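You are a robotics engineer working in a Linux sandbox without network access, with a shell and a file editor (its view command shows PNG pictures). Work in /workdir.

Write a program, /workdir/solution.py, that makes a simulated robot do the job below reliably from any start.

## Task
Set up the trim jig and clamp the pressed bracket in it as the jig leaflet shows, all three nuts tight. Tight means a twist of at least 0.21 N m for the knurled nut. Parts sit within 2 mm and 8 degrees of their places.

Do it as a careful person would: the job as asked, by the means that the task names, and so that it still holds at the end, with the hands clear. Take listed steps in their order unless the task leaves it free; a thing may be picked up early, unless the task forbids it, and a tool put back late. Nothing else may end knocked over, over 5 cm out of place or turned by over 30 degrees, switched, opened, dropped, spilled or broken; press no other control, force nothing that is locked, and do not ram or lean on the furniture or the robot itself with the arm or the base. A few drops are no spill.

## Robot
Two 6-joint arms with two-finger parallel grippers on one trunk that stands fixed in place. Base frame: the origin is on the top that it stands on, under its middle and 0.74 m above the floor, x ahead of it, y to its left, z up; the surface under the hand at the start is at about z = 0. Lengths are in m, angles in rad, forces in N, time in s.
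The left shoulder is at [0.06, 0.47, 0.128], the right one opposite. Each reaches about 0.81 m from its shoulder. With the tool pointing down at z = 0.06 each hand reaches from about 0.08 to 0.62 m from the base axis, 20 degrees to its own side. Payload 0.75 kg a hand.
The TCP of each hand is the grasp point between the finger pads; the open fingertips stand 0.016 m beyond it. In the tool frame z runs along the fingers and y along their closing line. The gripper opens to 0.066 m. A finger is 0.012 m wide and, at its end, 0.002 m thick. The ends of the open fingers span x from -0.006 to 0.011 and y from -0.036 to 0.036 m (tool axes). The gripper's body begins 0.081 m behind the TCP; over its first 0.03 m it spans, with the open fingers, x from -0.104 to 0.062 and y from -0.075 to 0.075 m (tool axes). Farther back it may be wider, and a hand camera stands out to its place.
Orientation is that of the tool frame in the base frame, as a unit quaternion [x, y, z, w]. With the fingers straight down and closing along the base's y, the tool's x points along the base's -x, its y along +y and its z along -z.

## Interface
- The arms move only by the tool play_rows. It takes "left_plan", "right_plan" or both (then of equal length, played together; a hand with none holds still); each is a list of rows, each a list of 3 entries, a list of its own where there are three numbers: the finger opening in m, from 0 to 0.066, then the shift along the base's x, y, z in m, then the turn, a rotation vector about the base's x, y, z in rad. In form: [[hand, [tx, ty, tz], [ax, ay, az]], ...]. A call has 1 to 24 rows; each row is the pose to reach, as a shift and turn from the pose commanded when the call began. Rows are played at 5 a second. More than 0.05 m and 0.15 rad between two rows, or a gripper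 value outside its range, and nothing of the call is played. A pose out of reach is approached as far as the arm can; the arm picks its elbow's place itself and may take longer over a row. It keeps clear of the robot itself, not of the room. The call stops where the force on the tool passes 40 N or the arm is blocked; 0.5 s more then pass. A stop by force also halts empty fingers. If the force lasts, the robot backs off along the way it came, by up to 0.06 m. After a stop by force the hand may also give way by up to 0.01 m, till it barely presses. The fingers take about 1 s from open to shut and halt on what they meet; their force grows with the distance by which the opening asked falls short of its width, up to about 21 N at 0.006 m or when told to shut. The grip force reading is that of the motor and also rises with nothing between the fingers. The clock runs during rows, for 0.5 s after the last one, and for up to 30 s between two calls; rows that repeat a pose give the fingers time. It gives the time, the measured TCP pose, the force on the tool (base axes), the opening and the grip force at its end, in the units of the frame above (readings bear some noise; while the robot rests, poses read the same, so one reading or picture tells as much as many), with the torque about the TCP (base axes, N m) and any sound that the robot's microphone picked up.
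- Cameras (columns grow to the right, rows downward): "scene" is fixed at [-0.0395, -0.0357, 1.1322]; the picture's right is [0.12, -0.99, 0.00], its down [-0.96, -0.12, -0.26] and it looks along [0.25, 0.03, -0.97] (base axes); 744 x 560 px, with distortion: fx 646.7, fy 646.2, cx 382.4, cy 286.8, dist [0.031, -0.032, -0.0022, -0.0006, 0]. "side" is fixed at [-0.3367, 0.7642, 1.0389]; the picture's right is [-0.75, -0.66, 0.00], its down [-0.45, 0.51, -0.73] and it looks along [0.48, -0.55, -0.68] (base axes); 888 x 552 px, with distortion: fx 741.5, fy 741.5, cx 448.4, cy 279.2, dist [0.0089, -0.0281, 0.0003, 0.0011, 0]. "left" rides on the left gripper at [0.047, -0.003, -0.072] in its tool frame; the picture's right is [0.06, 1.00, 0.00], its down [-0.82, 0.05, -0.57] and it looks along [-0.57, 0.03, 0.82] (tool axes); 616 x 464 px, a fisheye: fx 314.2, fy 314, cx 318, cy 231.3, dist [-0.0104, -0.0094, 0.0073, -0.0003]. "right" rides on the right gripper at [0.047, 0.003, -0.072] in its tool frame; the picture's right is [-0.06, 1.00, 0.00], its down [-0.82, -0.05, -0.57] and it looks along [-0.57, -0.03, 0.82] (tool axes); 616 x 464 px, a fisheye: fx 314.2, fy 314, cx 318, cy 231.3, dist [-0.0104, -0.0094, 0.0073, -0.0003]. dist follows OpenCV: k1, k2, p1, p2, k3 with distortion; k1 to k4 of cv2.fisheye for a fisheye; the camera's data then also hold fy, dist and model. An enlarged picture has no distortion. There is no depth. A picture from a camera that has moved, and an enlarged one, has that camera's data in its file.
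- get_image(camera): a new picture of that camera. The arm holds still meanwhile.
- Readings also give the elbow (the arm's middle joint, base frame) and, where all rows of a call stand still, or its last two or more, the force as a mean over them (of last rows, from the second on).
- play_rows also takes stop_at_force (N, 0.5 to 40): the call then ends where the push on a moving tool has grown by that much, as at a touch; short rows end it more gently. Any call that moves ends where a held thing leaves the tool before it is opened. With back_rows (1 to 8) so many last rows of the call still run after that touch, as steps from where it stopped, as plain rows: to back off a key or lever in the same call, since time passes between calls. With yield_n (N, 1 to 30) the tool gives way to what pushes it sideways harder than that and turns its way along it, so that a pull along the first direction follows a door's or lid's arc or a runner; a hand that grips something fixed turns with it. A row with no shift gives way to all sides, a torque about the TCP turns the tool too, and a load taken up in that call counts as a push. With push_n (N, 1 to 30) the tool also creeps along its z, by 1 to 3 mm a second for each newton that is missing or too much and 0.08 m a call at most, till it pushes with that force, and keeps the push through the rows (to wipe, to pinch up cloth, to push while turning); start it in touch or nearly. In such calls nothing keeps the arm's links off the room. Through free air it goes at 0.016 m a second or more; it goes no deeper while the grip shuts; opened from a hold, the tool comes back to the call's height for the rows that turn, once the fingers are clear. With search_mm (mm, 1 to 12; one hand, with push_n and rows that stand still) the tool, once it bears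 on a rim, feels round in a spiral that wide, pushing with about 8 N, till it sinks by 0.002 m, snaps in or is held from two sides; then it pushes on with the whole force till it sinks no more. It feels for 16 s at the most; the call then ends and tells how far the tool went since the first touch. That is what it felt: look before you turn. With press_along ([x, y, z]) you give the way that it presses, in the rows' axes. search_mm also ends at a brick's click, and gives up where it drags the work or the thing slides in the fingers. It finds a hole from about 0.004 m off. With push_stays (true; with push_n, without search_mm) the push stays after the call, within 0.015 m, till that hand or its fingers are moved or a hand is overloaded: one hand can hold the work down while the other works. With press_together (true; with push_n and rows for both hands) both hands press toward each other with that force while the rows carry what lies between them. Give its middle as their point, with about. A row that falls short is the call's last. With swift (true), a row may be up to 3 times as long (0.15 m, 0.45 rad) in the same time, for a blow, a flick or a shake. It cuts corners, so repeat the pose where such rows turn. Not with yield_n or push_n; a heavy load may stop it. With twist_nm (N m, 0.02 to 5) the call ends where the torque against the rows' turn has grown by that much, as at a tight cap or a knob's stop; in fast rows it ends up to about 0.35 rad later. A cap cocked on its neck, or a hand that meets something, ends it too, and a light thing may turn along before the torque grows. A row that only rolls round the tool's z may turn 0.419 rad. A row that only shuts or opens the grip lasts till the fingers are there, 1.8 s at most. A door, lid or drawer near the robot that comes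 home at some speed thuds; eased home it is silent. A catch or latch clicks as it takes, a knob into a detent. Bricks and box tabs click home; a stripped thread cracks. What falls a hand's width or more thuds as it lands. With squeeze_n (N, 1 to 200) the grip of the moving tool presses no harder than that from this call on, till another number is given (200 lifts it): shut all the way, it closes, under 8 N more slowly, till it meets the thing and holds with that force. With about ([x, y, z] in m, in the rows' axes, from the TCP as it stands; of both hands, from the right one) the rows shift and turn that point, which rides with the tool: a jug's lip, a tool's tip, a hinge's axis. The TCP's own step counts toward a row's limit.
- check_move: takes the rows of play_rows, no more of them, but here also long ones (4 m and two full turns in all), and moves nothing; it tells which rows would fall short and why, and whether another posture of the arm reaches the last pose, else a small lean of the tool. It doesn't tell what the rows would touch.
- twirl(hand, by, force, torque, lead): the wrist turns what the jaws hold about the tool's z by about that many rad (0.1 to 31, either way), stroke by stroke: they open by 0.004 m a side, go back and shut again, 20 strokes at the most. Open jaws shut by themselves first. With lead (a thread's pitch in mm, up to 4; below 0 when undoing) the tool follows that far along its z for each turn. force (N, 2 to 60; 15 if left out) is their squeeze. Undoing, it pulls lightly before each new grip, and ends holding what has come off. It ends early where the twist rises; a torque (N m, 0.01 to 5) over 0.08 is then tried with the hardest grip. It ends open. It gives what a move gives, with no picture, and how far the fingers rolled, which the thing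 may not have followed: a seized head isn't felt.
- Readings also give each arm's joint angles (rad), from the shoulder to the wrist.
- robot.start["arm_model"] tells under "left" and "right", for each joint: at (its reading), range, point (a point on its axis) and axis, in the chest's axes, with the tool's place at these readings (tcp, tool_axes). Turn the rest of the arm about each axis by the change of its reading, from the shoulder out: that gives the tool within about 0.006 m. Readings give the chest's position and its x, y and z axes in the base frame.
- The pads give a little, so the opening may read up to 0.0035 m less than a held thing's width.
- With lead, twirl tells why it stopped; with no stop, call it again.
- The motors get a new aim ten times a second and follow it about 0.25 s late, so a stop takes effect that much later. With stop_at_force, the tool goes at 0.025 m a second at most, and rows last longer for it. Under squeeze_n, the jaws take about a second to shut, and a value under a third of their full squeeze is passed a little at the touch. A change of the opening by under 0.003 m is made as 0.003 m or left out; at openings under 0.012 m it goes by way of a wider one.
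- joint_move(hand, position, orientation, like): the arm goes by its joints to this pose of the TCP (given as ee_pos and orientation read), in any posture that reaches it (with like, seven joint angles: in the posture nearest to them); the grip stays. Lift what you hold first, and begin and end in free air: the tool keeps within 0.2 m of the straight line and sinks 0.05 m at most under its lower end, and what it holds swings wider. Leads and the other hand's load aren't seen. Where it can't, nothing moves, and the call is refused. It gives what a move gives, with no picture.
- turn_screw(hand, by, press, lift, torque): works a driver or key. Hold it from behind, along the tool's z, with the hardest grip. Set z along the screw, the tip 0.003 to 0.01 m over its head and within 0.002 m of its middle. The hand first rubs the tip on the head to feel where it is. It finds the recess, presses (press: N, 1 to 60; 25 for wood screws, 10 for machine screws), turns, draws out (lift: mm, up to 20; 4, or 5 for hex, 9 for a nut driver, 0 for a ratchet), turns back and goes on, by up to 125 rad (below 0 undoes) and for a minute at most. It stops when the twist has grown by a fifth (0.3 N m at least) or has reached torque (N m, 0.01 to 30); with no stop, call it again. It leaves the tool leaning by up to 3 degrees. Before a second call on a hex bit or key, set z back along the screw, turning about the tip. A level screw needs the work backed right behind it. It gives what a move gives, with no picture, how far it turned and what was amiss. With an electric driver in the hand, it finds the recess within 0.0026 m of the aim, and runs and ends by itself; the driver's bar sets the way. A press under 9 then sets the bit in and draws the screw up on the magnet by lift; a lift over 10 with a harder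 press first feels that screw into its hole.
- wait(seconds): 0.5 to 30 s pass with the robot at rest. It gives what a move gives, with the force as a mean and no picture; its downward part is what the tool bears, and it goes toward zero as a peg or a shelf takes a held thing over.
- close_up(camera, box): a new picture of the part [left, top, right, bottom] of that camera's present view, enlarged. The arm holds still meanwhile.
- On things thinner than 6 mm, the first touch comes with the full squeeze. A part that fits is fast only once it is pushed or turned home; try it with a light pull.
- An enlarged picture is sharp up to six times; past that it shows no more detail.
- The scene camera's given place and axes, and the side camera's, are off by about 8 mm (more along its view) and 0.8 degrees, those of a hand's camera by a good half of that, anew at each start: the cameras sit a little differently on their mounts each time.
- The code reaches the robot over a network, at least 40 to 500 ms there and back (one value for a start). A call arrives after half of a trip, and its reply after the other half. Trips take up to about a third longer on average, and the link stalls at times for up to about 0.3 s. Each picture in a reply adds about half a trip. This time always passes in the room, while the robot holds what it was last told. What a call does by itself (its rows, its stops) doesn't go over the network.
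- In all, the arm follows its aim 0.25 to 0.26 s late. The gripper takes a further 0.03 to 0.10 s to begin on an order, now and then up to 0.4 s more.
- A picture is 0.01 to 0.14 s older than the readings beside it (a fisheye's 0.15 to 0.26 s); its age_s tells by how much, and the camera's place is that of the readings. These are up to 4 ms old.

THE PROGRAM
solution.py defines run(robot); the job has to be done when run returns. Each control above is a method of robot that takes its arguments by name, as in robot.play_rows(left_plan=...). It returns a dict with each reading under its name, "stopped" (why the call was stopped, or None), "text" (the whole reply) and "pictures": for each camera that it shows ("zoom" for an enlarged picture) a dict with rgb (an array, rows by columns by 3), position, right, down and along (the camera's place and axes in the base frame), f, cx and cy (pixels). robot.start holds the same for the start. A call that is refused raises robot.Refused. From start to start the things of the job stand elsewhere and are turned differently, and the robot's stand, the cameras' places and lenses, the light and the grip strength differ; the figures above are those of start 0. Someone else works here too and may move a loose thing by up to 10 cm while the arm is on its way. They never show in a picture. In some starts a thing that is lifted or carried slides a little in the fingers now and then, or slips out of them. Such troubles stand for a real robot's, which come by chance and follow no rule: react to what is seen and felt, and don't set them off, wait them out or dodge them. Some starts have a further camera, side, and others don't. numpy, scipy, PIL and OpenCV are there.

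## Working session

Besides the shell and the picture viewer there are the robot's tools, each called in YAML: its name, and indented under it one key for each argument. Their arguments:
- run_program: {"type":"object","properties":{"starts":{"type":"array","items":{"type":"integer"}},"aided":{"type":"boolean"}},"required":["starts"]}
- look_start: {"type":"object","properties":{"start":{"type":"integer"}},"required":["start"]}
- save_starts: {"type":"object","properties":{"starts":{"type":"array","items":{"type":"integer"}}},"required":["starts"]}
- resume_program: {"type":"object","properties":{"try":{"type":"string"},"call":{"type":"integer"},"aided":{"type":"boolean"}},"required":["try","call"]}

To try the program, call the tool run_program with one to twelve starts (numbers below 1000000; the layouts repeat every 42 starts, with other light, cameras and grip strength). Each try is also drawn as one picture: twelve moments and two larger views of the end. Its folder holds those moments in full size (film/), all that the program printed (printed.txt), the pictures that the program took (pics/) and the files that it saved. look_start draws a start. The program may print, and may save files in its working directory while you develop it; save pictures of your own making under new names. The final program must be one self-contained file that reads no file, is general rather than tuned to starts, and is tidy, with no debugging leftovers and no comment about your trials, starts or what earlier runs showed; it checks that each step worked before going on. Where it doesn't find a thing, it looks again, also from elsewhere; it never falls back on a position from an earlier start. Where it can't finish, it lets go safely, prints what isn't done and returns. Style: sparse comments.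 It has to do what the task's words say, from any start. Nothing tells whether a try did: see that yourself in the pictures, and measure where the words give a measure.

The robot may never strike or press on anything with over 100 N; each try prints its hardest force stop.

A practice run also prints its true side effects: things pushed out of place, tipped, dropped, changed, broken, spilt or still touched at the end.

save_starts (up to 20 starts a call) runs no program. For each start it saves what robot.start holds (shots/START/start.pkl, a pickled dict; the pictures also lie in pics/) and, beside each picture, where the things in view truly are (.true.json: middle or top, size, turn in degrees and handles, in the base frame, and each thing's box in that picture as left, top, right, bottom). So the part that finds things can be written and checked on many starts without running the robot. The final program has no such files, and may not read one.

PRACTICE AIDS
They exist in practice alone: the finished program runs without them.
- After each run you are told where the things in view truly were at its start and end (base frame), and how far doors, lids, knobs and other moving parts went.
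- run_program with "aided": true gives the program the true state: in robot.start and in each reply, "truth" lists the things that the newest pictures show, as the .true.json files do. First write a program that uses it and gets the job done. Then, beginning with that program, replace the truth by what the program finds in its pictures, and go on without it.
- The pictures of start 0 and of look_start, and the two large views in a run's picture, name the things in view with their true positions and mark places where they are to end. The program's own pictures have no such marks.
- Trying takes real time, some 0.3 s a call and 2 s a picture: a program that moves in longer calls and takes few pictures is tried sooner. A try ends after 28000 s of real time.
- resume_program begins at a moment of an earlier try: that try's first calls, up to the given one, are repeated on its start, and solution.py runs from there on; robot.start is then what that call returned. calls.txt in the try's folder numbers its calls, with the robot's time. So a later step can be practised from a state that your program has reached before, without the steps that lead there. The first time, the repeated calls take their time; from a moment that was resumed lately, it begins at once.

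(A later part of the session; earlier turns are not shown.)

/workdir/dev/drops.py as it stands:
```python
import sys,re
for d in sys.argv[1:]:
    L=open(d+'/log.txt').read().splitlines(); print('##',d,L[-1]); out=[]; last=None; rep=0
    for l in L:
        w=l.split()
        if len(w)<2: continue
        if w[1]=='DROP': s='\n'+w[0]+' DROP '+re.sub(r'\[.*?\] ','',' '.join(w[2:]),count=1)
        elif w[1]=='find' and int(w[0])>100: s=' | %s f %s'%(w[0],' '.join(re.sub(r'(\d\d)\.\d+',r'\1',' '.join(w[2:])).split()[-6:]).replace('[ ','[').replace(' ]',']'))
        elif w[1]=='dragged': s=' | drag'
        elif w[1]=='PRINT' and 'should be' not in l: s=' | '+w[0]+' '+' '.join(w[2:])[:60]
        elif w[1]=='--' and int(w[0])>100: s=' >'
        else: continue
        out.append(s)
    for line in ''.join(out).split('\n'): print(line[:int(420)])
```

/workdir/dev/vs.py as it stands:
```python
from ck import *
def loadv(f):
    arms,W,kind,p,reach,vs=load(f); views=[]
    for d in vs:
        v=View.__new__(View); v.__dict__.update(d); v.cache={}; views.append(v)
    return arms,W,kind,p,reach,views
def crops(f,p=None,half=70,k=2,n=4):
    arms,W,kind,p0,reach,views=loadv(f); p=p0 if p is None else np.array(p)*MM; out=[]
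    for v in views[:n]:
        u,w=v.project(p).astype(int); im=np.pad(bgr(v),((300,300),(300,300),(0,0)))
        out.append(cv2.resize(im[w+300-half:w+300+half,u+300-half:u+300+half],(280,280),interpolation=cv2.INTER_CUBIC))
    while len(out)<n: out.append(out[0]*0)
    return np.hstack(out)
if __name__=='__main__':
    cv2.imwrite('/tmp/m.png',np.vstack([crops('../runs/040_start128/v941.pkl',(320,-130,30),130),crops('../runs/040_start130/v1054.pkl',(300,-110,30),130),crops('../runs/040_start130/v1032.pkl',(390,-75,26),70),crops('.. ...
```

run_program:
  starts: [146,147,149,151,152,154,155,156]

```text
start 146: the program ran to its end; ended at 5087 s after 1540 calls; force stops 0; side effects: none; picture: runs/042_start146/film.png
truly, at the start (base frame, m): black rest button middle [0.497, 0.341, 0.016], turned -80.0 degrees; black rest button middle [0.177, -0.054, 0.016], turned 151.0 degrees; black rest button middle [0.165, 0.242, 0.016], turned -67.0 degrees; brass locating pin middle [0.444, 0.346, 0.023], turned -90.0 degrees; brass locating pin middle [0.078, 0.053, 0.023], turned -23.0 degrees; red guide post middle [0.181, 0.13, 0.036], turned 148.0 degrees; red guide post middle [0.362, 0.392, 0.036], turned 126.0 degrees; blue heel post middle [0.182, 0.297, 0.02], turned -85.0 degrees; blue heel post middle [0.482, 0.09, 0.02], turned -67.0 degrees; blue heel post middle [0.528, 0.242, 0.02], turned -74.0 degrees; pressed seat bracket middle [0.418, -0.482, 0.015], turned 27.0 degrees; clamp strap middle [0.433, -0.263, 0.02], turned -90.0 degrees; thick washer middle [0.351, -0.262, 0.017], turned -90.0 degrees; clamp strap middle [0.433, -0.309, 0.02], turned -90.0 degrees; thick washer middle [0.351, -0.308, 0.017], turned -90.0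 degrees; clamp strap middle [0.432, -0.355, 0.02], turned -91.0 degrees
truly, at the end (base frame, m): black rest button middle [0.367, -0.05, 0.022], turned -109.0 degrees; black rest button middle [0.303, -0.146, 0.022], turned 150.0 degrees; black rest button middle [0.303, 0.046, 0.022], turned -67.0 degrees; brass locating pin middle [0.367, 0.046, 0.029], turned -1.0 degrees; brass locating pin middle [0.367, -0.146, 0.029], turned -115.0 degrees; red guide post middle [0.335, -0.178, 0.042], turned 73.0 degrees; red guide post middle [0.335, 0.078, 0.042], turned 125.0 degrees; blue heel post middle [0.239, 0.046, 0.026], turned 95.0 degrees; blue heel post middle [0.431, -0.05, 0.026], turned -127.0 degrees; blue heel post middle [0.239, -0.146, 0.026], turned -89.0 degrees; pressed seat bracket middle [0.334, -0.051, 0.053], turned -90.0 degrees; clamp strap middle [0.288, -0.106, 0.049], turned -93.0 degrees; thick washer middle [0.351, -0.262, 0.017], turned -90.0 degrees; clamp strap middle [0.268, -0.146, 0.046], turned -90.0 degrees; thick washer middle [0.351, -0.308, 0.017], turned -90.0 degrees; clamp strap middle [0.401, -0.05, 0.046], turned 90.0 degrees
Stopping: not every strap could be put in its place.
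Not done: 1 x strap to be seated, 3 x washer to be seated, 3 x nut to be seated, 3 x nut to be tightened.

start 147: the program ran to its end; ended at 1492 s after 731 calls; force stops 0; side effects: none; picture: runs/042_start147/film.png
truly, at the start (base frame, m): black rest button middle [0.62, 0.197, 0.016], turned -6.0 degrees; black rest button middle [0.384, 0.314, 0.016], turned 127.0 degrees; black rest button middle [0.377, 0.265, 0.016], turned -178.0 degrees; brass locating pin middle [0.174, -0.03, 0.011], turned 89.0 degrees; brass locating pin middle [0.139, 0.042, 0.023], turned -132.0 degrees; red guide post middle [0.523, 0.169, 0.036], turned 100.0 degrees; red guide post middle [0.148, 0.12, 0.036], turned -115.0 degrees; blue heel post middle [0.206, 0.035, 0.02], turned 160.0 degrees; blue heel post middle [0.315, 0.068, 0.02], turned -50.0 degrees; blue heel post middle [0.268, 0.288, 0.02], turned -42.0 degrees; pressed seat bracket middle [0.364, -0.558, 0.015], turned -87.0 degrees; clamp strap middle [0.363, -0.308, 0.02], turned -94.0 degrees; thick washer middle [0.281, -0.303, 0.017], turned -94.0 degrees; clamp strap middle [0.36, -0.354, 0.02], turned -94.0 degrees; thick washer middle [0.278, -0.348, 0.017], turned -94.0 degrees; clamp strap middle [0.357, -0.4, 0.02], turned -94.0 degrees
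truly, at the end (base frame, m): black rest button middle [0.303, -0.196, 0.022], turned -34.0 degrees; black rest button middle [0.367, -0.1, 0.022], turned 52.0 degrees; black rest button middle [0.303, -0.004, 0.022], turned -43.0 degrees; brass locating pin middle [0.367, -0.004, 0.029], turned -105.0 degrees; brass locating pin middle [0.367, -0.196, 0.029], turned 1.0 degrees; red guide post middle [0.335, -0.228, 0.042], turned 87.0 degrees; red guide post middle [0.335, 0.028, 0.042], turned -100.0 degrees; blue heel post middle [0.239, -0.196, 0.026], turned 160.0 degrees; blue heel post middle [0.431, -0.1, 0.026], turned 40.0 degrees; blue heel post middle [0.239, -0.004, 0.026], turned 154.0 degrees; pressed seat bracket middle [0.336, -0.1, 0.052], turned -90.0 degrees; clamp strap middle [0.269, -0.005, 0.045], turned -90.0 degrees; thick washer middle [0.27, -0.196, 0.052], turned 6.0 degrees; clamp strap middle [0.4, -0.1, 0.045], turned 89.0 degrees; thick washer middle [0.399, -0.1, 0.052], turned 68.0 degrees; clamp strap middle [0.269, -0.196, 0.045], turned -90.0 degrees
The bracket is clamped and all three nuts are tight.

start 149: the program ran to its end; ended at 1564 s after 803 calls; force stops 0; side effects: none; picture: runs/042_start149/film.png
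truly, at the start (base frame, m): black rest button middle [0.108, 0.259, 0.016], turned -131.0 degrees; black rest button middle [0.262, 0.114, 0.016], turned 122.0 degrees; black rest button middle [0.505, 0.206, 0.016], turned -49.0 degrees; brass locating pin middle [0.173, 0.085, 0.011], turned -92.0 degrees; brass locating pin middle [0.371, 0.112, 0.021], turned -9.0 degrees; red guide post middle [0.46, 0.328, 0.036], turned 177.0 degrees; red guide post middle [0.483, 0.054, 0.036], turned -79.0 degrees; blue heel post middle [0.406, 0.365, 0.02], turned 125.0 degrees; blue heel post middle [0.329, 0.383, 0.02], turned 111.0 degrees; blue heel post middle [0.571, 0.254, 0.02], turned -113.0 degrees; pressed seat bracket middle [0.35, -0.497, 0.015], turned -168.0 degrees; clamp strap middle [0.43, -0.274, 0.02], turned -83.0 degrees; thick washer middle [0.348, -0.284, 0.017], turned -83.0 degrees; clamp strap middle [0.435, -0.32, 0.02], turned -83.0 degrees; thick washer middle [0.354, -0.33, 0.017], turned -83.0 degrees; clamp strap middle [0.441, -0.365, 0.02], turned -83.0 degrees
truly, at the end (base frame, m): black rest button middle [0.303, 0.046, 0.022], turned -146.0 degrees; black rest button middle [0.303, -0.146, 0.022], turned -133.0 degrees; black rest button middle [0.367, -0.05, 0.022], turned -80.0 degrees; brass locating pin middle [0.367, -0.146, 0.029], turned 130.0 degrees; brass locating pin middle [0.367, 0.046, 0.029], turned -73.0 degrees; red guide post middle [0.335, 0.078, 0.042], turned 177.0 degrees; red guide post middle [0.335, -0.178, 0.042], turned -124.0 degrees; blue heel post middle [0.239, -0.146, 0.026], turned 64.0 degrees; blue heel post middle [0.239, 0.046, 0.026], turned -54.0 degrees; blue heel post middle [0.431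, -0.05, 0.026], turned -53.0 degrees; pressed seat bracket middle [0.335, -0.05, 0.052], turned -90.0 degrees; clamp strap middle [0.401, -0.051, 0.045], turned 89.0 degrees; thick washer middle [0.271, -0.146, 0.052], turned 83.0 degrees; clamp strap middle [0.269, -0.147, 0.045], turned -90.0 degrees; thick washer middle [0.399, -0.05, 0.052], turned 128.0 degrees; clamp strap middle [0.269, 0.046, 0.045], turned -90.0 degrees
The bracket is clamped and all three nuts are tight.

start 151: the program ran to its end; ended at 3022 s after 1060 calls; force stops 0; side effects: none; picture: runs/042_start151/film.png
truly, at the start (base frame, m): black rest button middle [0.093, 0.062, 0.016], turned 169.0 degrees; black rest button middle [0.12, 0.229, 0.016], turned -142.0 degrees; black rest button middle [0.488, -0.015, 0.011], turned -90.0 degrees; brass locating pin middle [0.519, 0.291, 0.023], turned 141.0 degrees; brass locating pin middle [0.208, 0.105, 0.023], turned -143.0 degrees; red guide post middle [0.385, 0.321, 0.036], turned 60.0 degrees; red guide post middle [0.466, -0.089, 0.036], turned 163.0 degrees; blue heel post middle [0.197, -0.019, 0.02], turned 89.0 degrees; blue heel post middle [0.22, 0.34, 0.02], turned -15.0 degrees; blue heel post middle [0.199, -0.042, 0.011], turned 77.0 degrees; pressed seat bracket middle [0.448, -0.438, 0.015], turned 4.0 degrees; clamp strap middle [0.409, -0.249, 0.02], turned -90.0 degrees; thick washer middle [0.327, -0.249, 0.017], turned -90.0 degrees; clamp strap middle [0.409, -0.295, 0.02], turned -90.0 degrees; thick washer middle [0.327, -0.295, 0.017], turned -90.0 degrees; clamp strap middle [0.409, -0.341, 0.02], turned -90.0 degrees
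truly, at the end (base frame, m): black rest button middle [0.303, -0.146, 0.022], turned 140.0 degrees; black rest button middle [0.303, 0.046, 0.022], turned -157.0 degrees; black rest button middle [0.367, -0.05, 0.022], turned -79.0 degrees; brass locating pin middle [0.367, -0.146, 0.029], turned 65.0 degrees; brass locating pin middle [0.367, 0.046, 0.029], turned -127.0 degrees; red guide post middle [0.335, 0.078, 0.042], turned 60.0 degrees; red guide post middle [0.335, -0.178, 0.042], turned -33.0 degrees; blue heel post middle [0.239, -0.146, 0.026], turned 30.0 degrees; blue heel post middle [0.239, 0.046, 0.026], turned -13.0 degrees; blue heel post middle [0.431, -0.05, 0.026], turned -169.0 degrees; pressed seat bracket middle [0.335, -0.051, 0.053], turned -90.0 degrees; clamp strap middle [0.269, -0.146, 0.046], turned -90.0 degrees; thick washer middle [0.327, -0.249, 0.017], turned -90.0 degrees; clamp strap middle [0.285, -0.111, 0.047], turned -90.0 degrees; thick washer middle [0.327, -0.295, 0.017], turned -90.0 degrees; clamp strap middle [0.401, -0.049, 0.046], turned 90.0 degrees
Stopping: not every strap could be put in its place.
Not done: 1 x strap to be seated, 3 x washer to be seated, 3 x nut to be seated, 3 x nut to be tightened.

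start 152: the program ran to its end; ended at 1663 s after 820 calls; force stops 0; side effects: none; picture: runs/042_start152/film.png
truly, at the start (base frame, m): black rest button middle [0.523, 0.196, 0.016], turned 166.0 degrees; black rest button middle [0.056, 0.121, 0.016], turned -45.0 degrees; black rest button middle [0.178, 0.042, 0.016], turned 79.0 degrees; brass locating pin middle [0.581, 0.255, 0.023], turned 108.0 degrees; brass locating pin middle [0.469, 0.041, 0.023], turned -53.0 degrees; red guide post middle [0.498, 0.324, 0.036], turned -136.0 degrees; red guide post middle [0.355, 0.136, 0.029], turned -178.0 degrees; blue heel post middle [0.207, 0.275, 0.011], turned -91.0 degrees; blue heel post middle [0.377, 0.336, 0.02], turned -178.0 degrees; blue heel post middle [0.493, -0.044, 0.011], turned -88.0 degrees; pressed seat bracket middle [0.476, -0.467, 0.015], turned -169.0 degrees; clamp strap middle [0.395, -0.247, 0.02], turned -86.0 degrees; thick washer middle [0.313, -0.252, 0.017], turned -86.0 degrees; clamp strap middle [0.398, -0.293, 0.02], turned -86.0 degrees; thick washer middle [0.316, -0.298, 0.017], turned -86.0 degrees; clamp strap middle [0.401, -0.339, 0.02], turned -86.0 degrees
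truly, at the end (base frame, m): black rest button middle [0.367, -0.05, 0.022], turned 154.0 degrees; black rest button middle [0.303, 0.046, 0.022], turned -75.0 degrees; black rest button middle [0.303, -0.146, 0.022], turned -161.0 degrees; brass locating pin middle [0.367, 0.046, 0.029], turned 79.0 degrees; brass locating pin middle [0.367, -0.146, 0.029], turned -171.0 degrees; red guide post middle [0.335, 0.078, 0.042], turned -136.0 degrees; red guide post middle [0.335, -0.178, 0.042], turned 32.0 degrees; blue heel post middle [0.239, -0.146, 0.026], turned 27.0 degrees; blue heel post middle [0.239, 0.046, 0.026], turned 17.0 degrees; blue heel post middle [0.431, -0.05, 0.026], turned -169.0 degrees; pressed seat bracket middle [0.335, -0.05, 0.052], turned -90.0 degrees; clamp strap middle [0.268, 0.046, 0.045], turned -90.0 degrees; thick washer middle [0.271, 0.046, 0.052], turned -165.0 degrees; clamp strap middle [0.401, -0.051, 0.045], turned 90.0 degrees; thick washer middle [0.271, -0.146, 0.052], turned -15.0 degrees; clamp strap middle [0.269, -0.145, 0.045], turned -90.0 degrees
The bracket is clamped and all three nuts are tight.

start 154: the program ran to its end; ended at 1526 s after 679 calls; force stops 0; side effects: none; picture: runs/042_start154/film.png
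truly, at the start (base frame, m): black rest button middle [0.477, 0.003, 0.016], turned -28.0 degrees; black rest button middle [0.146, 0.106, 0.016], turned 17.0 degrees; black rest button middle [0.477, 0.136, 0.016], turned 175.0 degrees; brass locating pin middle [0.288, 0.015, 0.023], turned 118.0 degrees; brass locating pin middle [0.173, -0.002, 0.023], turned 88.0 degrees; red guide post middle [0.587, 0.171, 0.036], turned -21.0 degrees; red guide post middle [0.17, -0.137, 0.036], turned 130.0 degrees; blue heel post middle [0.616, 0.094, 0.02], turned 59.0 degrees; blue heel post middle [0.318, 0.25, 0.02], turned -97.0 degrees; blue heel post middle [0.395, 0.247, 0.02], turned -177.0 degrees; pressed seat bracket middle [0.29, -0.596, 0.015], turned -35.0 degrees; clamp strap middle [0.413, -0.338, 0.02], turned -83.0 degrees; thick washer middle [0.332, -0.348, 0.017], turned -83.0 degrees; clamp strap middle [0.419, -0.384, 0.02], turned -83.0 degrees; thick washer middle [0.337, -0.394, 0.017], turned -83.0 degrees; clamp strap middle [0.424, -0.43, 0.02], turned -83.0 degrees
truly, at the end (base frame, m): black rest button middle [0.367, -0.15, 0.022], turned -88.0 degrees; black rest button middle [0.303, -0.054, 0.022], turned 16.0 degrees; black rest button middle [0.303, -0.246, 0.022], turned -83.0 degrees; brass locating pin middle [0.367, -0.054, 0.029], turned 118.0 degrees; brass locating pin middle [0.367, -0.246, 0.029], turned -107.0 degrees; red guide post middle [0.335, -0.022, 0.042], turned 54.0 degrees; red guide post middle [0.335, -0.278, 0.042], turned 129.0 degrees; blue heel post middle [0.431, -0.15, 0.026], turned -11.0 degrees; blue heel post middle [0.239, -0.054, 0.026], turned 63.0 degrees; blue heel post middle [0.239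, -0.246, 0.026], turned 113.0 degrees; pressed seat bracket middle [0.335, -0.151, 0.052], turned -90.0 degrees; clamp strap middle [0.269, -0.246, 0.045], turned -90.0 degrees; thick washer middle [0.271, -0.246, 0.052], turned 37.0 degrees; clamp strap middle [0.401, -0.151, 0.045], turned 90.0 degrees; thick washer middle [0.399, -0.15, 0.052], turned 36.0 degrees; clamp strap middle [0.269, -0.054, 0.045], turned -90.0 degrees
The bracket is clamped and all three nuts are tight.

start 155: the program ran to its end; ended at 1482 s after 678 calls; force stops 0; side effects: none; picture: runs/042_start155/film.png
truly, at the start (base frame, m): black rest button middle [0.307, 0.349, 0.016], turned -63.0 degrees; black rest button middle [0.569, 0.329, 0.016], turned 134.0 degrees; black rest button middle [0.143, 0.007, 0.016], turned 94.0 degrees; brass locating pin middle [0.539, 0.235, 0.023], turned 15.0 degrees; brass locating pin middle [0.518, 0.382, 0.023], turned -51.0 degrees; red guide post middle [0.466, 0.107, 0.036], turned -24.0 degrees; blue heel post middle [0.174, 0.062, 0.02], turned -98.0 degrees; blue heel post middle [0.102, 0.136, 0.02], turned -37.0 degrees; blue heel post middle [0.261, 0.327, 0.02], turned -171.0 degrees; pressed seat bracket middle [0.428, -0.506, 0.015], turned -180.0 degrees; clamp strap middle [0.422, -0.237, 0.02], turned -85.0 degrees; thick washer middle [0.34, -0.245, 0.017], turned -85.0 degrees; clamp strap middle [0.426, -0.283, 0.02], turned -85.0 degrees; thick washer middle [0.345, -0.291, 0.017], turned -85.0 degrees; clamp strap middle [0.431, -0.329, 0.02], turned -85.0 degrees; thick washer middle [0.349, -0.336, 0.017], turned -85.0 degrees
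truly, at the end (base frame, m): black rest button middle [0.303, 0.046, 0.022], turned -76.0 degrees; black rest button middle [0.367, -0.05, 0.022], turned -30.0 degrees; black rest button middle [0.303, -0.146, 0.022], turned 79.0 degrees; brass locating pin middle [0.367, -0.146, 0.029], turned 15.0 degrees; brass locating pin middle [0.367, 0.046, 0.029], turned 141.0 degrees; red guide post middle [0.335, 0.078, 0.042], turned 171.0 degrees; red guide post middle [0.335, -0.178, 0.042], turned -135.0 degrees; blue heel post middle [0.239, 0.046, 0.026], turned -99.0 degrees; blue heel post middle [0.239, -0.146, 0.026], turned -111.0 degrees; blue heel post middle [0.431, -0.05, 0.026], turned 159.0 degrees; pressed seat bracket middle [0.334, -0.05, 0.052], turned -90.0 degrees; clamp strap middle [0.27, -0.146, 0.045], turned -90.0 degrees; thick washer middle [0.271, 0.046, 0.052], turned -144.0 degrees; clamp strap middle [0.401, -0.049, 0.045], turned 90.0 degrees; thick washer middle [0.271, -0.146, 0.052], turned -77.0 degrees; clamp strap middle [0.269, 0.046, 0.045], turned -90.0 degrees
The bracket is clamped and all three nuts are tight.

start 156: the program ran to its end; ended at 1572 s after 758 calls; force stops 0; side effects: none; picture: runs/042_start156/film.png
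truly, at the start (base frame, m): black rest button middle [0.486, 0.044, 0.011], turned -88.0 degrees; black rest button middle [0.186, 0.078, 0.016], turned -158.0 degrees; black rest button middle [0.424, 0.267, 0.016], turned -96.0 degrees; brass locating pin middle [0.574, 0.167, 0.023], turned 172.0 degrees; brass locating pin middle [0.523, 0.271, 0.023], turned -18.0 degrees; red guide post middle [0.199, 0.237, 0.036], turned 18.0 degrees; red guide post middle [0.164, -0.014, 0.036], turned 75.0 degrees; blue heel post middle [0.465, -0.06, 0.02], turned 163.0 degrees; blue heel post middle [0.319, 0.285, 0.02], turned -157.0 degrees; blue heel post middle [0.187, 0.124, 0.02], turned -121.0 degrees; pressed seat bracket middle [0.317, -0.571, 0.015], turned -141.0 degrees; clamp strap middle [0.398, -0.298, 0.02], turned -91.0 degrees; thick washer middle [0.316, -0.296, 0.017], turned -91.0 degrees; clamp strap middle [0.397, -0.344, 0.02], turned -91.0 degrees; thick washer middle [0.315, -0.342, 0.017], turned -91.0 degrees; clamp strap middle [0.396, -0.39, 0.02], turned -91.0 degrees
truly, at the end (base frame, m): black rest button middle [0.367, -0.1, 0.022], turned -139.0 degrees; black rest button middle [0.303, -0.196, 0.022], turned -67.0 degrees; black rest button middle [0.303, -0.004, 0.022], turned 84.0 degrees; brass locating pin middle [0.367, -0.196, 0.029], turned 170.0 degrees; brass locating pin middle [0.367, -0.004, 0.029], turned 131.0 degrees; red guide post middle [0.335, 0.028, 0.042], turned 78.0 degrees; red guide post middle [0.335, -0.228, 0.042], turned 76.0 degrees; blue heel post middle [0.239, -0.196, 0.026], turned 179.0 degrees; blue heel post middle [0.431, -0.1, 0.026], turned -77.0 degrees; blue heel post middle [0.239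, -0.004, 0.026], turned 44.0 degrees; pressed seat bracket middle [0.334, -0.1, 0.052], turned -90.0 degrees; clamp strap middle [0.269, -0.003, 0.045], turned -90.0 degrees; thick washer middle [0.271, -0.195, 0.052], turned 1.0 degrees; clamp strap middle [0.401, -0.1, 0.045], turned 90.0 degrees; thick washer middle [0.271, -0.004, 0.052], turned -59.0 degrees; clamp strap middle [0.269, -0.196, 0.045], turned -90.0 degrees
The bracket is clamped and all three nuts are tight.
```

```bash
cd /workdir; for s in 146 151; do echo == $s; sed -n '/DROP strap/,$p' runs/042_start$s/log.txt | grep -v "TEXT\|PRINT\|held\|fixture\|settled\|entered" | cut -c1-130 | head -48; done; python3 dev/drops.py runs/042_* | cut -c1-200 | head -40
```

```text
== 146
278 DROP strap 0.0 [ 291.57 -105.65  103.93] [-43.28 -55.13 103.93]
280 TROUBLE the strap is not where it should be 
292 find strap 0.87 [368.49  -2.87  46.69] 13.43
301 find strap 0.88 [373.9  -35.74  48.98] 29.63
301 find strap 0.87 [369.69  15.08  54.32] 5.47
301 find strap 0.87 [373.97 -36.27  48.77] 29.86
301 find strap 0.87 [374.01 -17.31  48.78] 29.82
301 find strap 0.87 [371.67 -37.59  45.91] 0.0
301 find strap 0.87 [370.18  14.94  47.01] 50.61
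301 find strap 0.87 [368.65  22.13  46.1 ] 0.0
301 find strap 0.86 [390.76 -36.59  43.03] 28.21
301 find strap 0.86 [367.05 -38.23  70.62] 6.02
301 find strap 0.86 [370.05   7.02  46.02] 0.0
301 find strap 0.86 [365.98  16.05  63.5 ] 4.82
301 find strap 0.86 [368.68  14.85  47.26] 16.92
301 find strap 0.87 [370.04  -0.44  43.03] 11.61
310 find strap 0.89 [391.51 -41.57  43.46] 20.09
310 find strap 0.88 [373.47 -33.26  47.89] 34.18
310 find strap 0.88 [374.03 -14.38  47.84] 32.45
310 find strap 0.88 [374.06  -4.05  47.52] 33.36
310 find strap 0.88 [368.51  28.74  46.01] 0.0
310 find strap 0.88 [369.43   7.93  46.71] 11.92
310 find strap 0.86 [365.8   13.02  63.92] 32.04
310 find strap 0.86 [370.09   7.34  45.93] 0.0
310 find strap 0.86 [369.99  22.6   53.99] 4.77
310 find strap 0.85 [369.46   7.36  46.6 ] 7.77
310 find strap 0.85 [372.66 -33.24  47.4 ] 2.89
310 find strap 0.85 [365.92 -32.8   63.13] 4.02
310 find strap 0.85 [371.86 -36.18  43.2 ] 2.29
310 find strap 0.85 [368.97   4.26  46.92] 10.13
319 find strap 0.94 [369.38  15.28  46.07] 0.0
319 find strap 0.9 [368.84  16.27  50.59] 49.33
319 find strap 0.9 [366.33  25.59  63.13] 0.58
319 find strap 0.9 [375.05   2.41  48.84] 29.37
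319 find strap 0.9 [369.52  24.89  45.95] 0.0
319 find strap 0.9 [368.83  16.15  49.22] 20.57
319 find strap 0.89 [366.37  28.33  64.67] 31.95
319 find strap 0.89 [369.88  21.05  49.44] 9.62
319 find strap 0.89 [375.15 -29.5   48.32] 30.2
319 find strap 0.89 [391.51  21.38  41.46] 21.09
319 find strap 0.89 [390.93 -13.66  37.95] 3.5
319 find strap 0.88 [366.54  28.3   65.07] 30.23
319 find strap 0.88 [369.86  19.78  53.84] 5.36
319 find strap 0.87 [391.02  20.35  38.26] 3.69
319 find strap 0.86 [390.57 -37.38  36.56] 0.0
319 find strap 0.86 [369.9   20.98  49.61] 9.52
319 find strap 0.86 [370.42  26.7   61.99] 28.47
319 find strap 0.86 [390.52  -7.71  38.04] 0.55
== 151
313 DROP strap 0.0 [ 293.13 -108.83   99.29] [-44.37 -60.2   99.29]
315 TROUBLE the strap is not where it should be 
327 find strap 0.9 [376.49 -33.82  63.37] 27.18
336 find strap 0.89 [371.39   1.1   46.1 ] 0.0
336 find strap 0.89 [371.45   0.62  44.97] 4.71
336 find strap 0.87 [375.79 -65.2   48.15] 37.67
336 find strap 0.87 [372.73 -14.33  63.77] 35.35
336 find strap 0.86 [375.91 -50.92  47.4 ] 38.8
336 find strap 0.86 [372.91 -66.85  45.67] 12.24
336 find strap 0.86 [371.63   0.17  45.51] 3.45
336 find strap 0.85 [378.98 -68.75  45.23] 14.69
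336 find strap 0.89 [372.83 -41.23  44.77] 16.04
345 find strap 1.17 [371.42 -76.04  36.56] 0.0
345 -- strap r(405,-247,33 t0 o39) r(264,-145,58 t0 o39)
347 relocate 0.74 [-0.17 -0.3   0.66] 0.05
349 landed [ 1.55  1.73 -1.39  6.46 -1.9  -3.47] None
351 gripped [ 0.92 -0.3   1.86 -5.61  3.01  5.51] 23.4
358 pushed [ 0.91 -0.06  0.66  1.08 -4.22 -2.97]
361 relocate 0.8 [-0.13 -0.4  -0.04] 0.32
361 -- strap r(415,-339,33 t0 o39) r(402,-48,58 t0 o39)
364 relocate 0.71 [0.93 0.14 0.51] 0.02
366 landed [ 0.97 -0.15 -1.44  1.76  1.63  3.18] None
368 gripped [ 0.61 -0.1   1.    1.79  1.06  3.8 ] 23.4
376 pushed [ 0.2  -0.13 -0.24  1.55  1.1  -1.8 ]
379 relocate 0.76 [-0.05  0.08  0.13] 0.48
379 TROUBLE the strap is not where it should be 
390 find strap 0.88 [ 369.49 -116.33   48.21] 17.82
399 find strap 0.91 [ 368.82 -109.98   62.94] 37.76
399 find strap 0.91 [ 368.91 -120.53   62.22] 10.41
399 find strap 0.9 [ 369.68 -136.24   48.32] 7.14
399 find strap 0.9 [ 369.03 -126.5    63.07] 1.53
399 find strap 0.9 [ 370.56 -121.28   49.03] 23.88
399 find strap 0.9 [ 368.87 -117.83   62.8 ] 0.9
399 find strap 0.89 [ 369.64 -136.09   47.5 ] 4.75
399 find strap 0.89 [ 371.31 -121.2    45.6 ] 11.13
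399 find strap 0.89 [ 370.12 -102.97   48.97] 13.55
399 find strap 0.88 [ 369.16 -121.06   71.85] 4.36
399 find strap 0.88 [ 368.5  -116.71   56.45] 14.9
399 find strap 0.88 [ 369.45 -121.45   44.99] 7.94
399 find strap 0.88 [ 369.14 -139.01   63.29] 2.32
399 find strap 0.88 [ 369.37 -121.45   44.57] 8.77
399 find strap 0.88 [ 369.07 -128.36   57.47] 17.57
399 find strap 0.87 [368.53 -97.15  62.3 ] 0.88
399 find strap 0.87 [368.7  -93.26  62.24] 7.18
399 find strap 0.87 [ 369.03 -109.3    64.57] 13.31
399 find strap 0.87 [ 369.17 -120.59   62.41] 26.82
399 find strap 0.87 [ 369.38 -102.79   47.76] 3.08
399 find strap 0.87 [368.67 -97.57  54.76] 17.04
## runs/042_start146 1540 END 1396.87
 > > > > > > > > > >
278 DROP strap 0.0 [-43.28 -55.13 103.93] | 292 f strap 0.87 [368 -2.87 46] 13 | 301 f strap 0.88 [373 -35 48] 29 | 301 f strap 0.87 [369 15 54] 5.47 | 301 f strap 0.87 [373 -36 48] 29 | 301 f strap 0
## runs/042_start147 731 END 176.04
 > > > > > > > > > > | 284 f 1.32 [334 -550 14] 0.0 > >
306 DROP strap 0.0 [ 26.27 -276.9 61.74] | 320 f 1.2 [368 -377 24] 16 | 337 f 1.2 [426 -377 9.48] 6.9 > > > > > > >
443 DROP nut 0.0 [68.92 27.14 86.32] | 456 f nut 1.2 [398 -72 27] 9.36 > > | 587 f nut 1.26 [465 -69 8.49] 0.0 > | 731 The bracket is clamped and all three nuts are tight.
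## runs/042_start149 803 END 175.26
 > > > > > > > > > > >
282 DROP strap 0.0 [ 102.44 -246.57 63.72] | 295 f 1.2 [429 -295 21] 5.6 | 312 f 1.26 [423 -253 12] 45 | 330 f 1.22 [480 -283 14] 14 > > | 378 f 1.21 [419 -228 5.15] 0.0 > > > > >
452 DROP nut 0.0 [-59.27 -69.35 86.74] | 465 f 1.21 [250 -119 32] 90 > > | 539 f [366 -351 18] 51 > | 620 f 1.34 [186 -130 8.65] 180 > > | 653 f 1.27 [129 -206 13] 90 > | 803 The bracket is clamped an
## runs/042_start151 1060 END 946.43
 > > > > > > > > > > > > >
313 DROP strap 0.0 [-44.37 -60.2 99.29] | 327 f strap 0.9 [376 -33 63] 27 | 336 f 0.89 [371 1.1 46] 0.0 | 336 f strap 0.89 [371 0.62 44] 4.71 | 336 f strap 0.87 [375 -65 48] 37 | 336 f strap 0.87 [372
## runs/042_start152 820 END 218.22
 > > | 139 Setting the rest button down: the left arm was stopped: stop | 150 f button 1.3 [500 188 11] 90 > > > > > > > > > > > >
368 DROP strap 0.0 [ 58.73 -265.09 64.84] | 382 f 1.2 [401 -318 24] 15 | 400 f 0.98 [436 -308 18] 8.5 | 409 f 1.07 [437 -308 18] 15 | 409 f 1.06 [437 -308 18] 14 | 409 f 1.02 [436 -307 21] 29 | 409 f 
553 DROP nut 0.0 [-58.31 -68.02 85.95] | 566 f 1.31 [272 -120 26] 0.0 > > | 704 f 1.4 [262 -123 30] 52 > | 820 The bracket is clamped and all three nuts are tight.
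## runs/042_start154 679 END 115.67
 > | 134 f button 1.35 [526 71 11] 90 > > > > > > > > > > > > > > > > >
409 DROP nut 0.0 [ 68.92 -28.26 86.39] | 422 f 1.33 [397 -178 26] 0.0 > > | 553 f 1.34 [465 -150 13] 51 | 570 f 1.33 [476 -127 13] 52 > | 679 The bracket is clamped and all three nuts are tight.
## runs/042_start155 678 END 90.98
 > > > > > > > > > > > > > > > > >
378 DROP nut 0.0 [-59. -65.98 85.82] | 391 f [269 -115 26] 0.0 > > | 535 f 1.44 [220 -120 26] 0.0 > | 678 The bracket is clamped and all three nuts are tight.
## runs/042_start156 758 END 198.32
 > > > > > > > | 234 f post 1.31 [370 288 11] 90 > > > > >
307 DROP strap 0.0 [ 68.98 -265.76 60.77] | 321 f 1.19 [408 -368 25] 32 | 338 f 1.2 [452 -371 13] 12 > | 371 f 1.19 [379 -399 19] 0.0 > > > > > >
463 DROP nut 0.0 [66.94 27.3 87.07] | 476 f nut 1.33 [393 -75 26] 0.0 > > > | 625 f nut 1.35 [410 -79 30] 52 | 642 f 1.37 [462 -107 8.51] 0.0 > | 758 The bracket is clamped and all three nuts are tigh
```

```bash
cd /workdir/dev && ls ../runs/042_start146/v*.pkl | head -3; ls ../runs/042_start151/v*.pkl | head -3; cat t5.py; cat > t9.py <<'EOF'
from vs import *
import re
fs=[sorted(glob.glob('../runs/042_start%d/v*.pkl'%s),key=lambda f:int(re.findall(r'v(\d+)',f)[0])) for s in (146,151)]
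cv2.imwrite('/tmp/m.png',np.vstack([crops([f for f in fs[0] if int(re.findall(r'v(\d+)',f)[0])>280][0],(288,-106,48),90),crops([f for f in fs[1] if int(re.findall(r'v(\d+)',f)[0])>315][0],(285,-111,48),90)]))
EOF
python3 t9.py; grep -n "Setting the rest" -B6 -A3 ../runs/042_start152/log.txt | cut -c1-260
```

```text
../runs/042_start146/v292.pkl
../runs/042_start146/v974.pkl
../runs/042_start151/v327.pkl
../runs/042_start151/v390.pkl
from vs import *
import sys,time
def marks_of(shape): return Shape(shape.solids,[shape.marks],True)
for f in sys.argv[1:]:
    arms,W,kind,p,reach,views=loadv(f)
    if kind.colour!='grey': continue
    t=time.time(); found=find_parts([kind],views,W,p[:2]-reach,p[:2]+reach); things=W.things(); out=[]; seen=[]
    for merit,k,T in found:
        c=apply(T,kind.centre)
        if any(np.linalg.norm(c-s)<0.012 for s in seen) or merit<0.92: continue
        if any(o.kind.shape.distance(apply(inv(o.T),[c]))[0]<MM for o in W.parts): continue
        seen.append(c); V=nearest_views(views,c,6)
        n=sum(Probes(v,kind.shape,T,MM,things).count for v in V); n0=sum(Probes(View_free(v),kind.shape,T,MM).count for v in V) if 0 else sum(Probes(v,kind.shape,T,MM).count for v in V)
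        M=marks_of(kind.shape); nm=sum(Probes(v,M,T,MM,things).count for v in V)
        out.append('%.2f %s t%.0f n%d'%(merit,(c/MM).round().astype(int).tolist(),np.degrees(angle(T[:3,2],Z)),n))
        if len(out)==4: break
    print(f[17:-4],kind.name,'%.0fs'%(time.time()-t),' | '.join(out),flush=True)
38-129 pushed [ 0.63 -0.47 -0.79  4.29  0.71  2.22]
39-132 relocate 0.65 [0.39 0.4  0.56] 0.05
40-132 -- rest button l(524,192,36 t15 o37) l(368,-53,42 t15 o37)
41-134 relocate 0.66 [-0.32 -0.19  0.6 ] 0.07
42-136 landed [-0.39 -0.15 -0.84 -1.16  1.84  0.87] None
43-137 gripped [ 0.36  0.18 -0.49  3.72 -2.14  1.39] 20.6
44:139 PRINT Setting the rest button down: the left arm was stopped: stopped in row 4 (left hand): the held thing left the tool; the commanded pose is now the measured one.
45-139 PRINT Recovering: the rest button is not where it should be.
46-139 TROUBLE the rest button is not where it should be stopped in row 4 (left hand): the held thing left the tool; the commanded pose is now the measured one
47-139 TEXT stopped in row 4 (left hand): the held thing left the tool; the commanded pose is now the measured one
```

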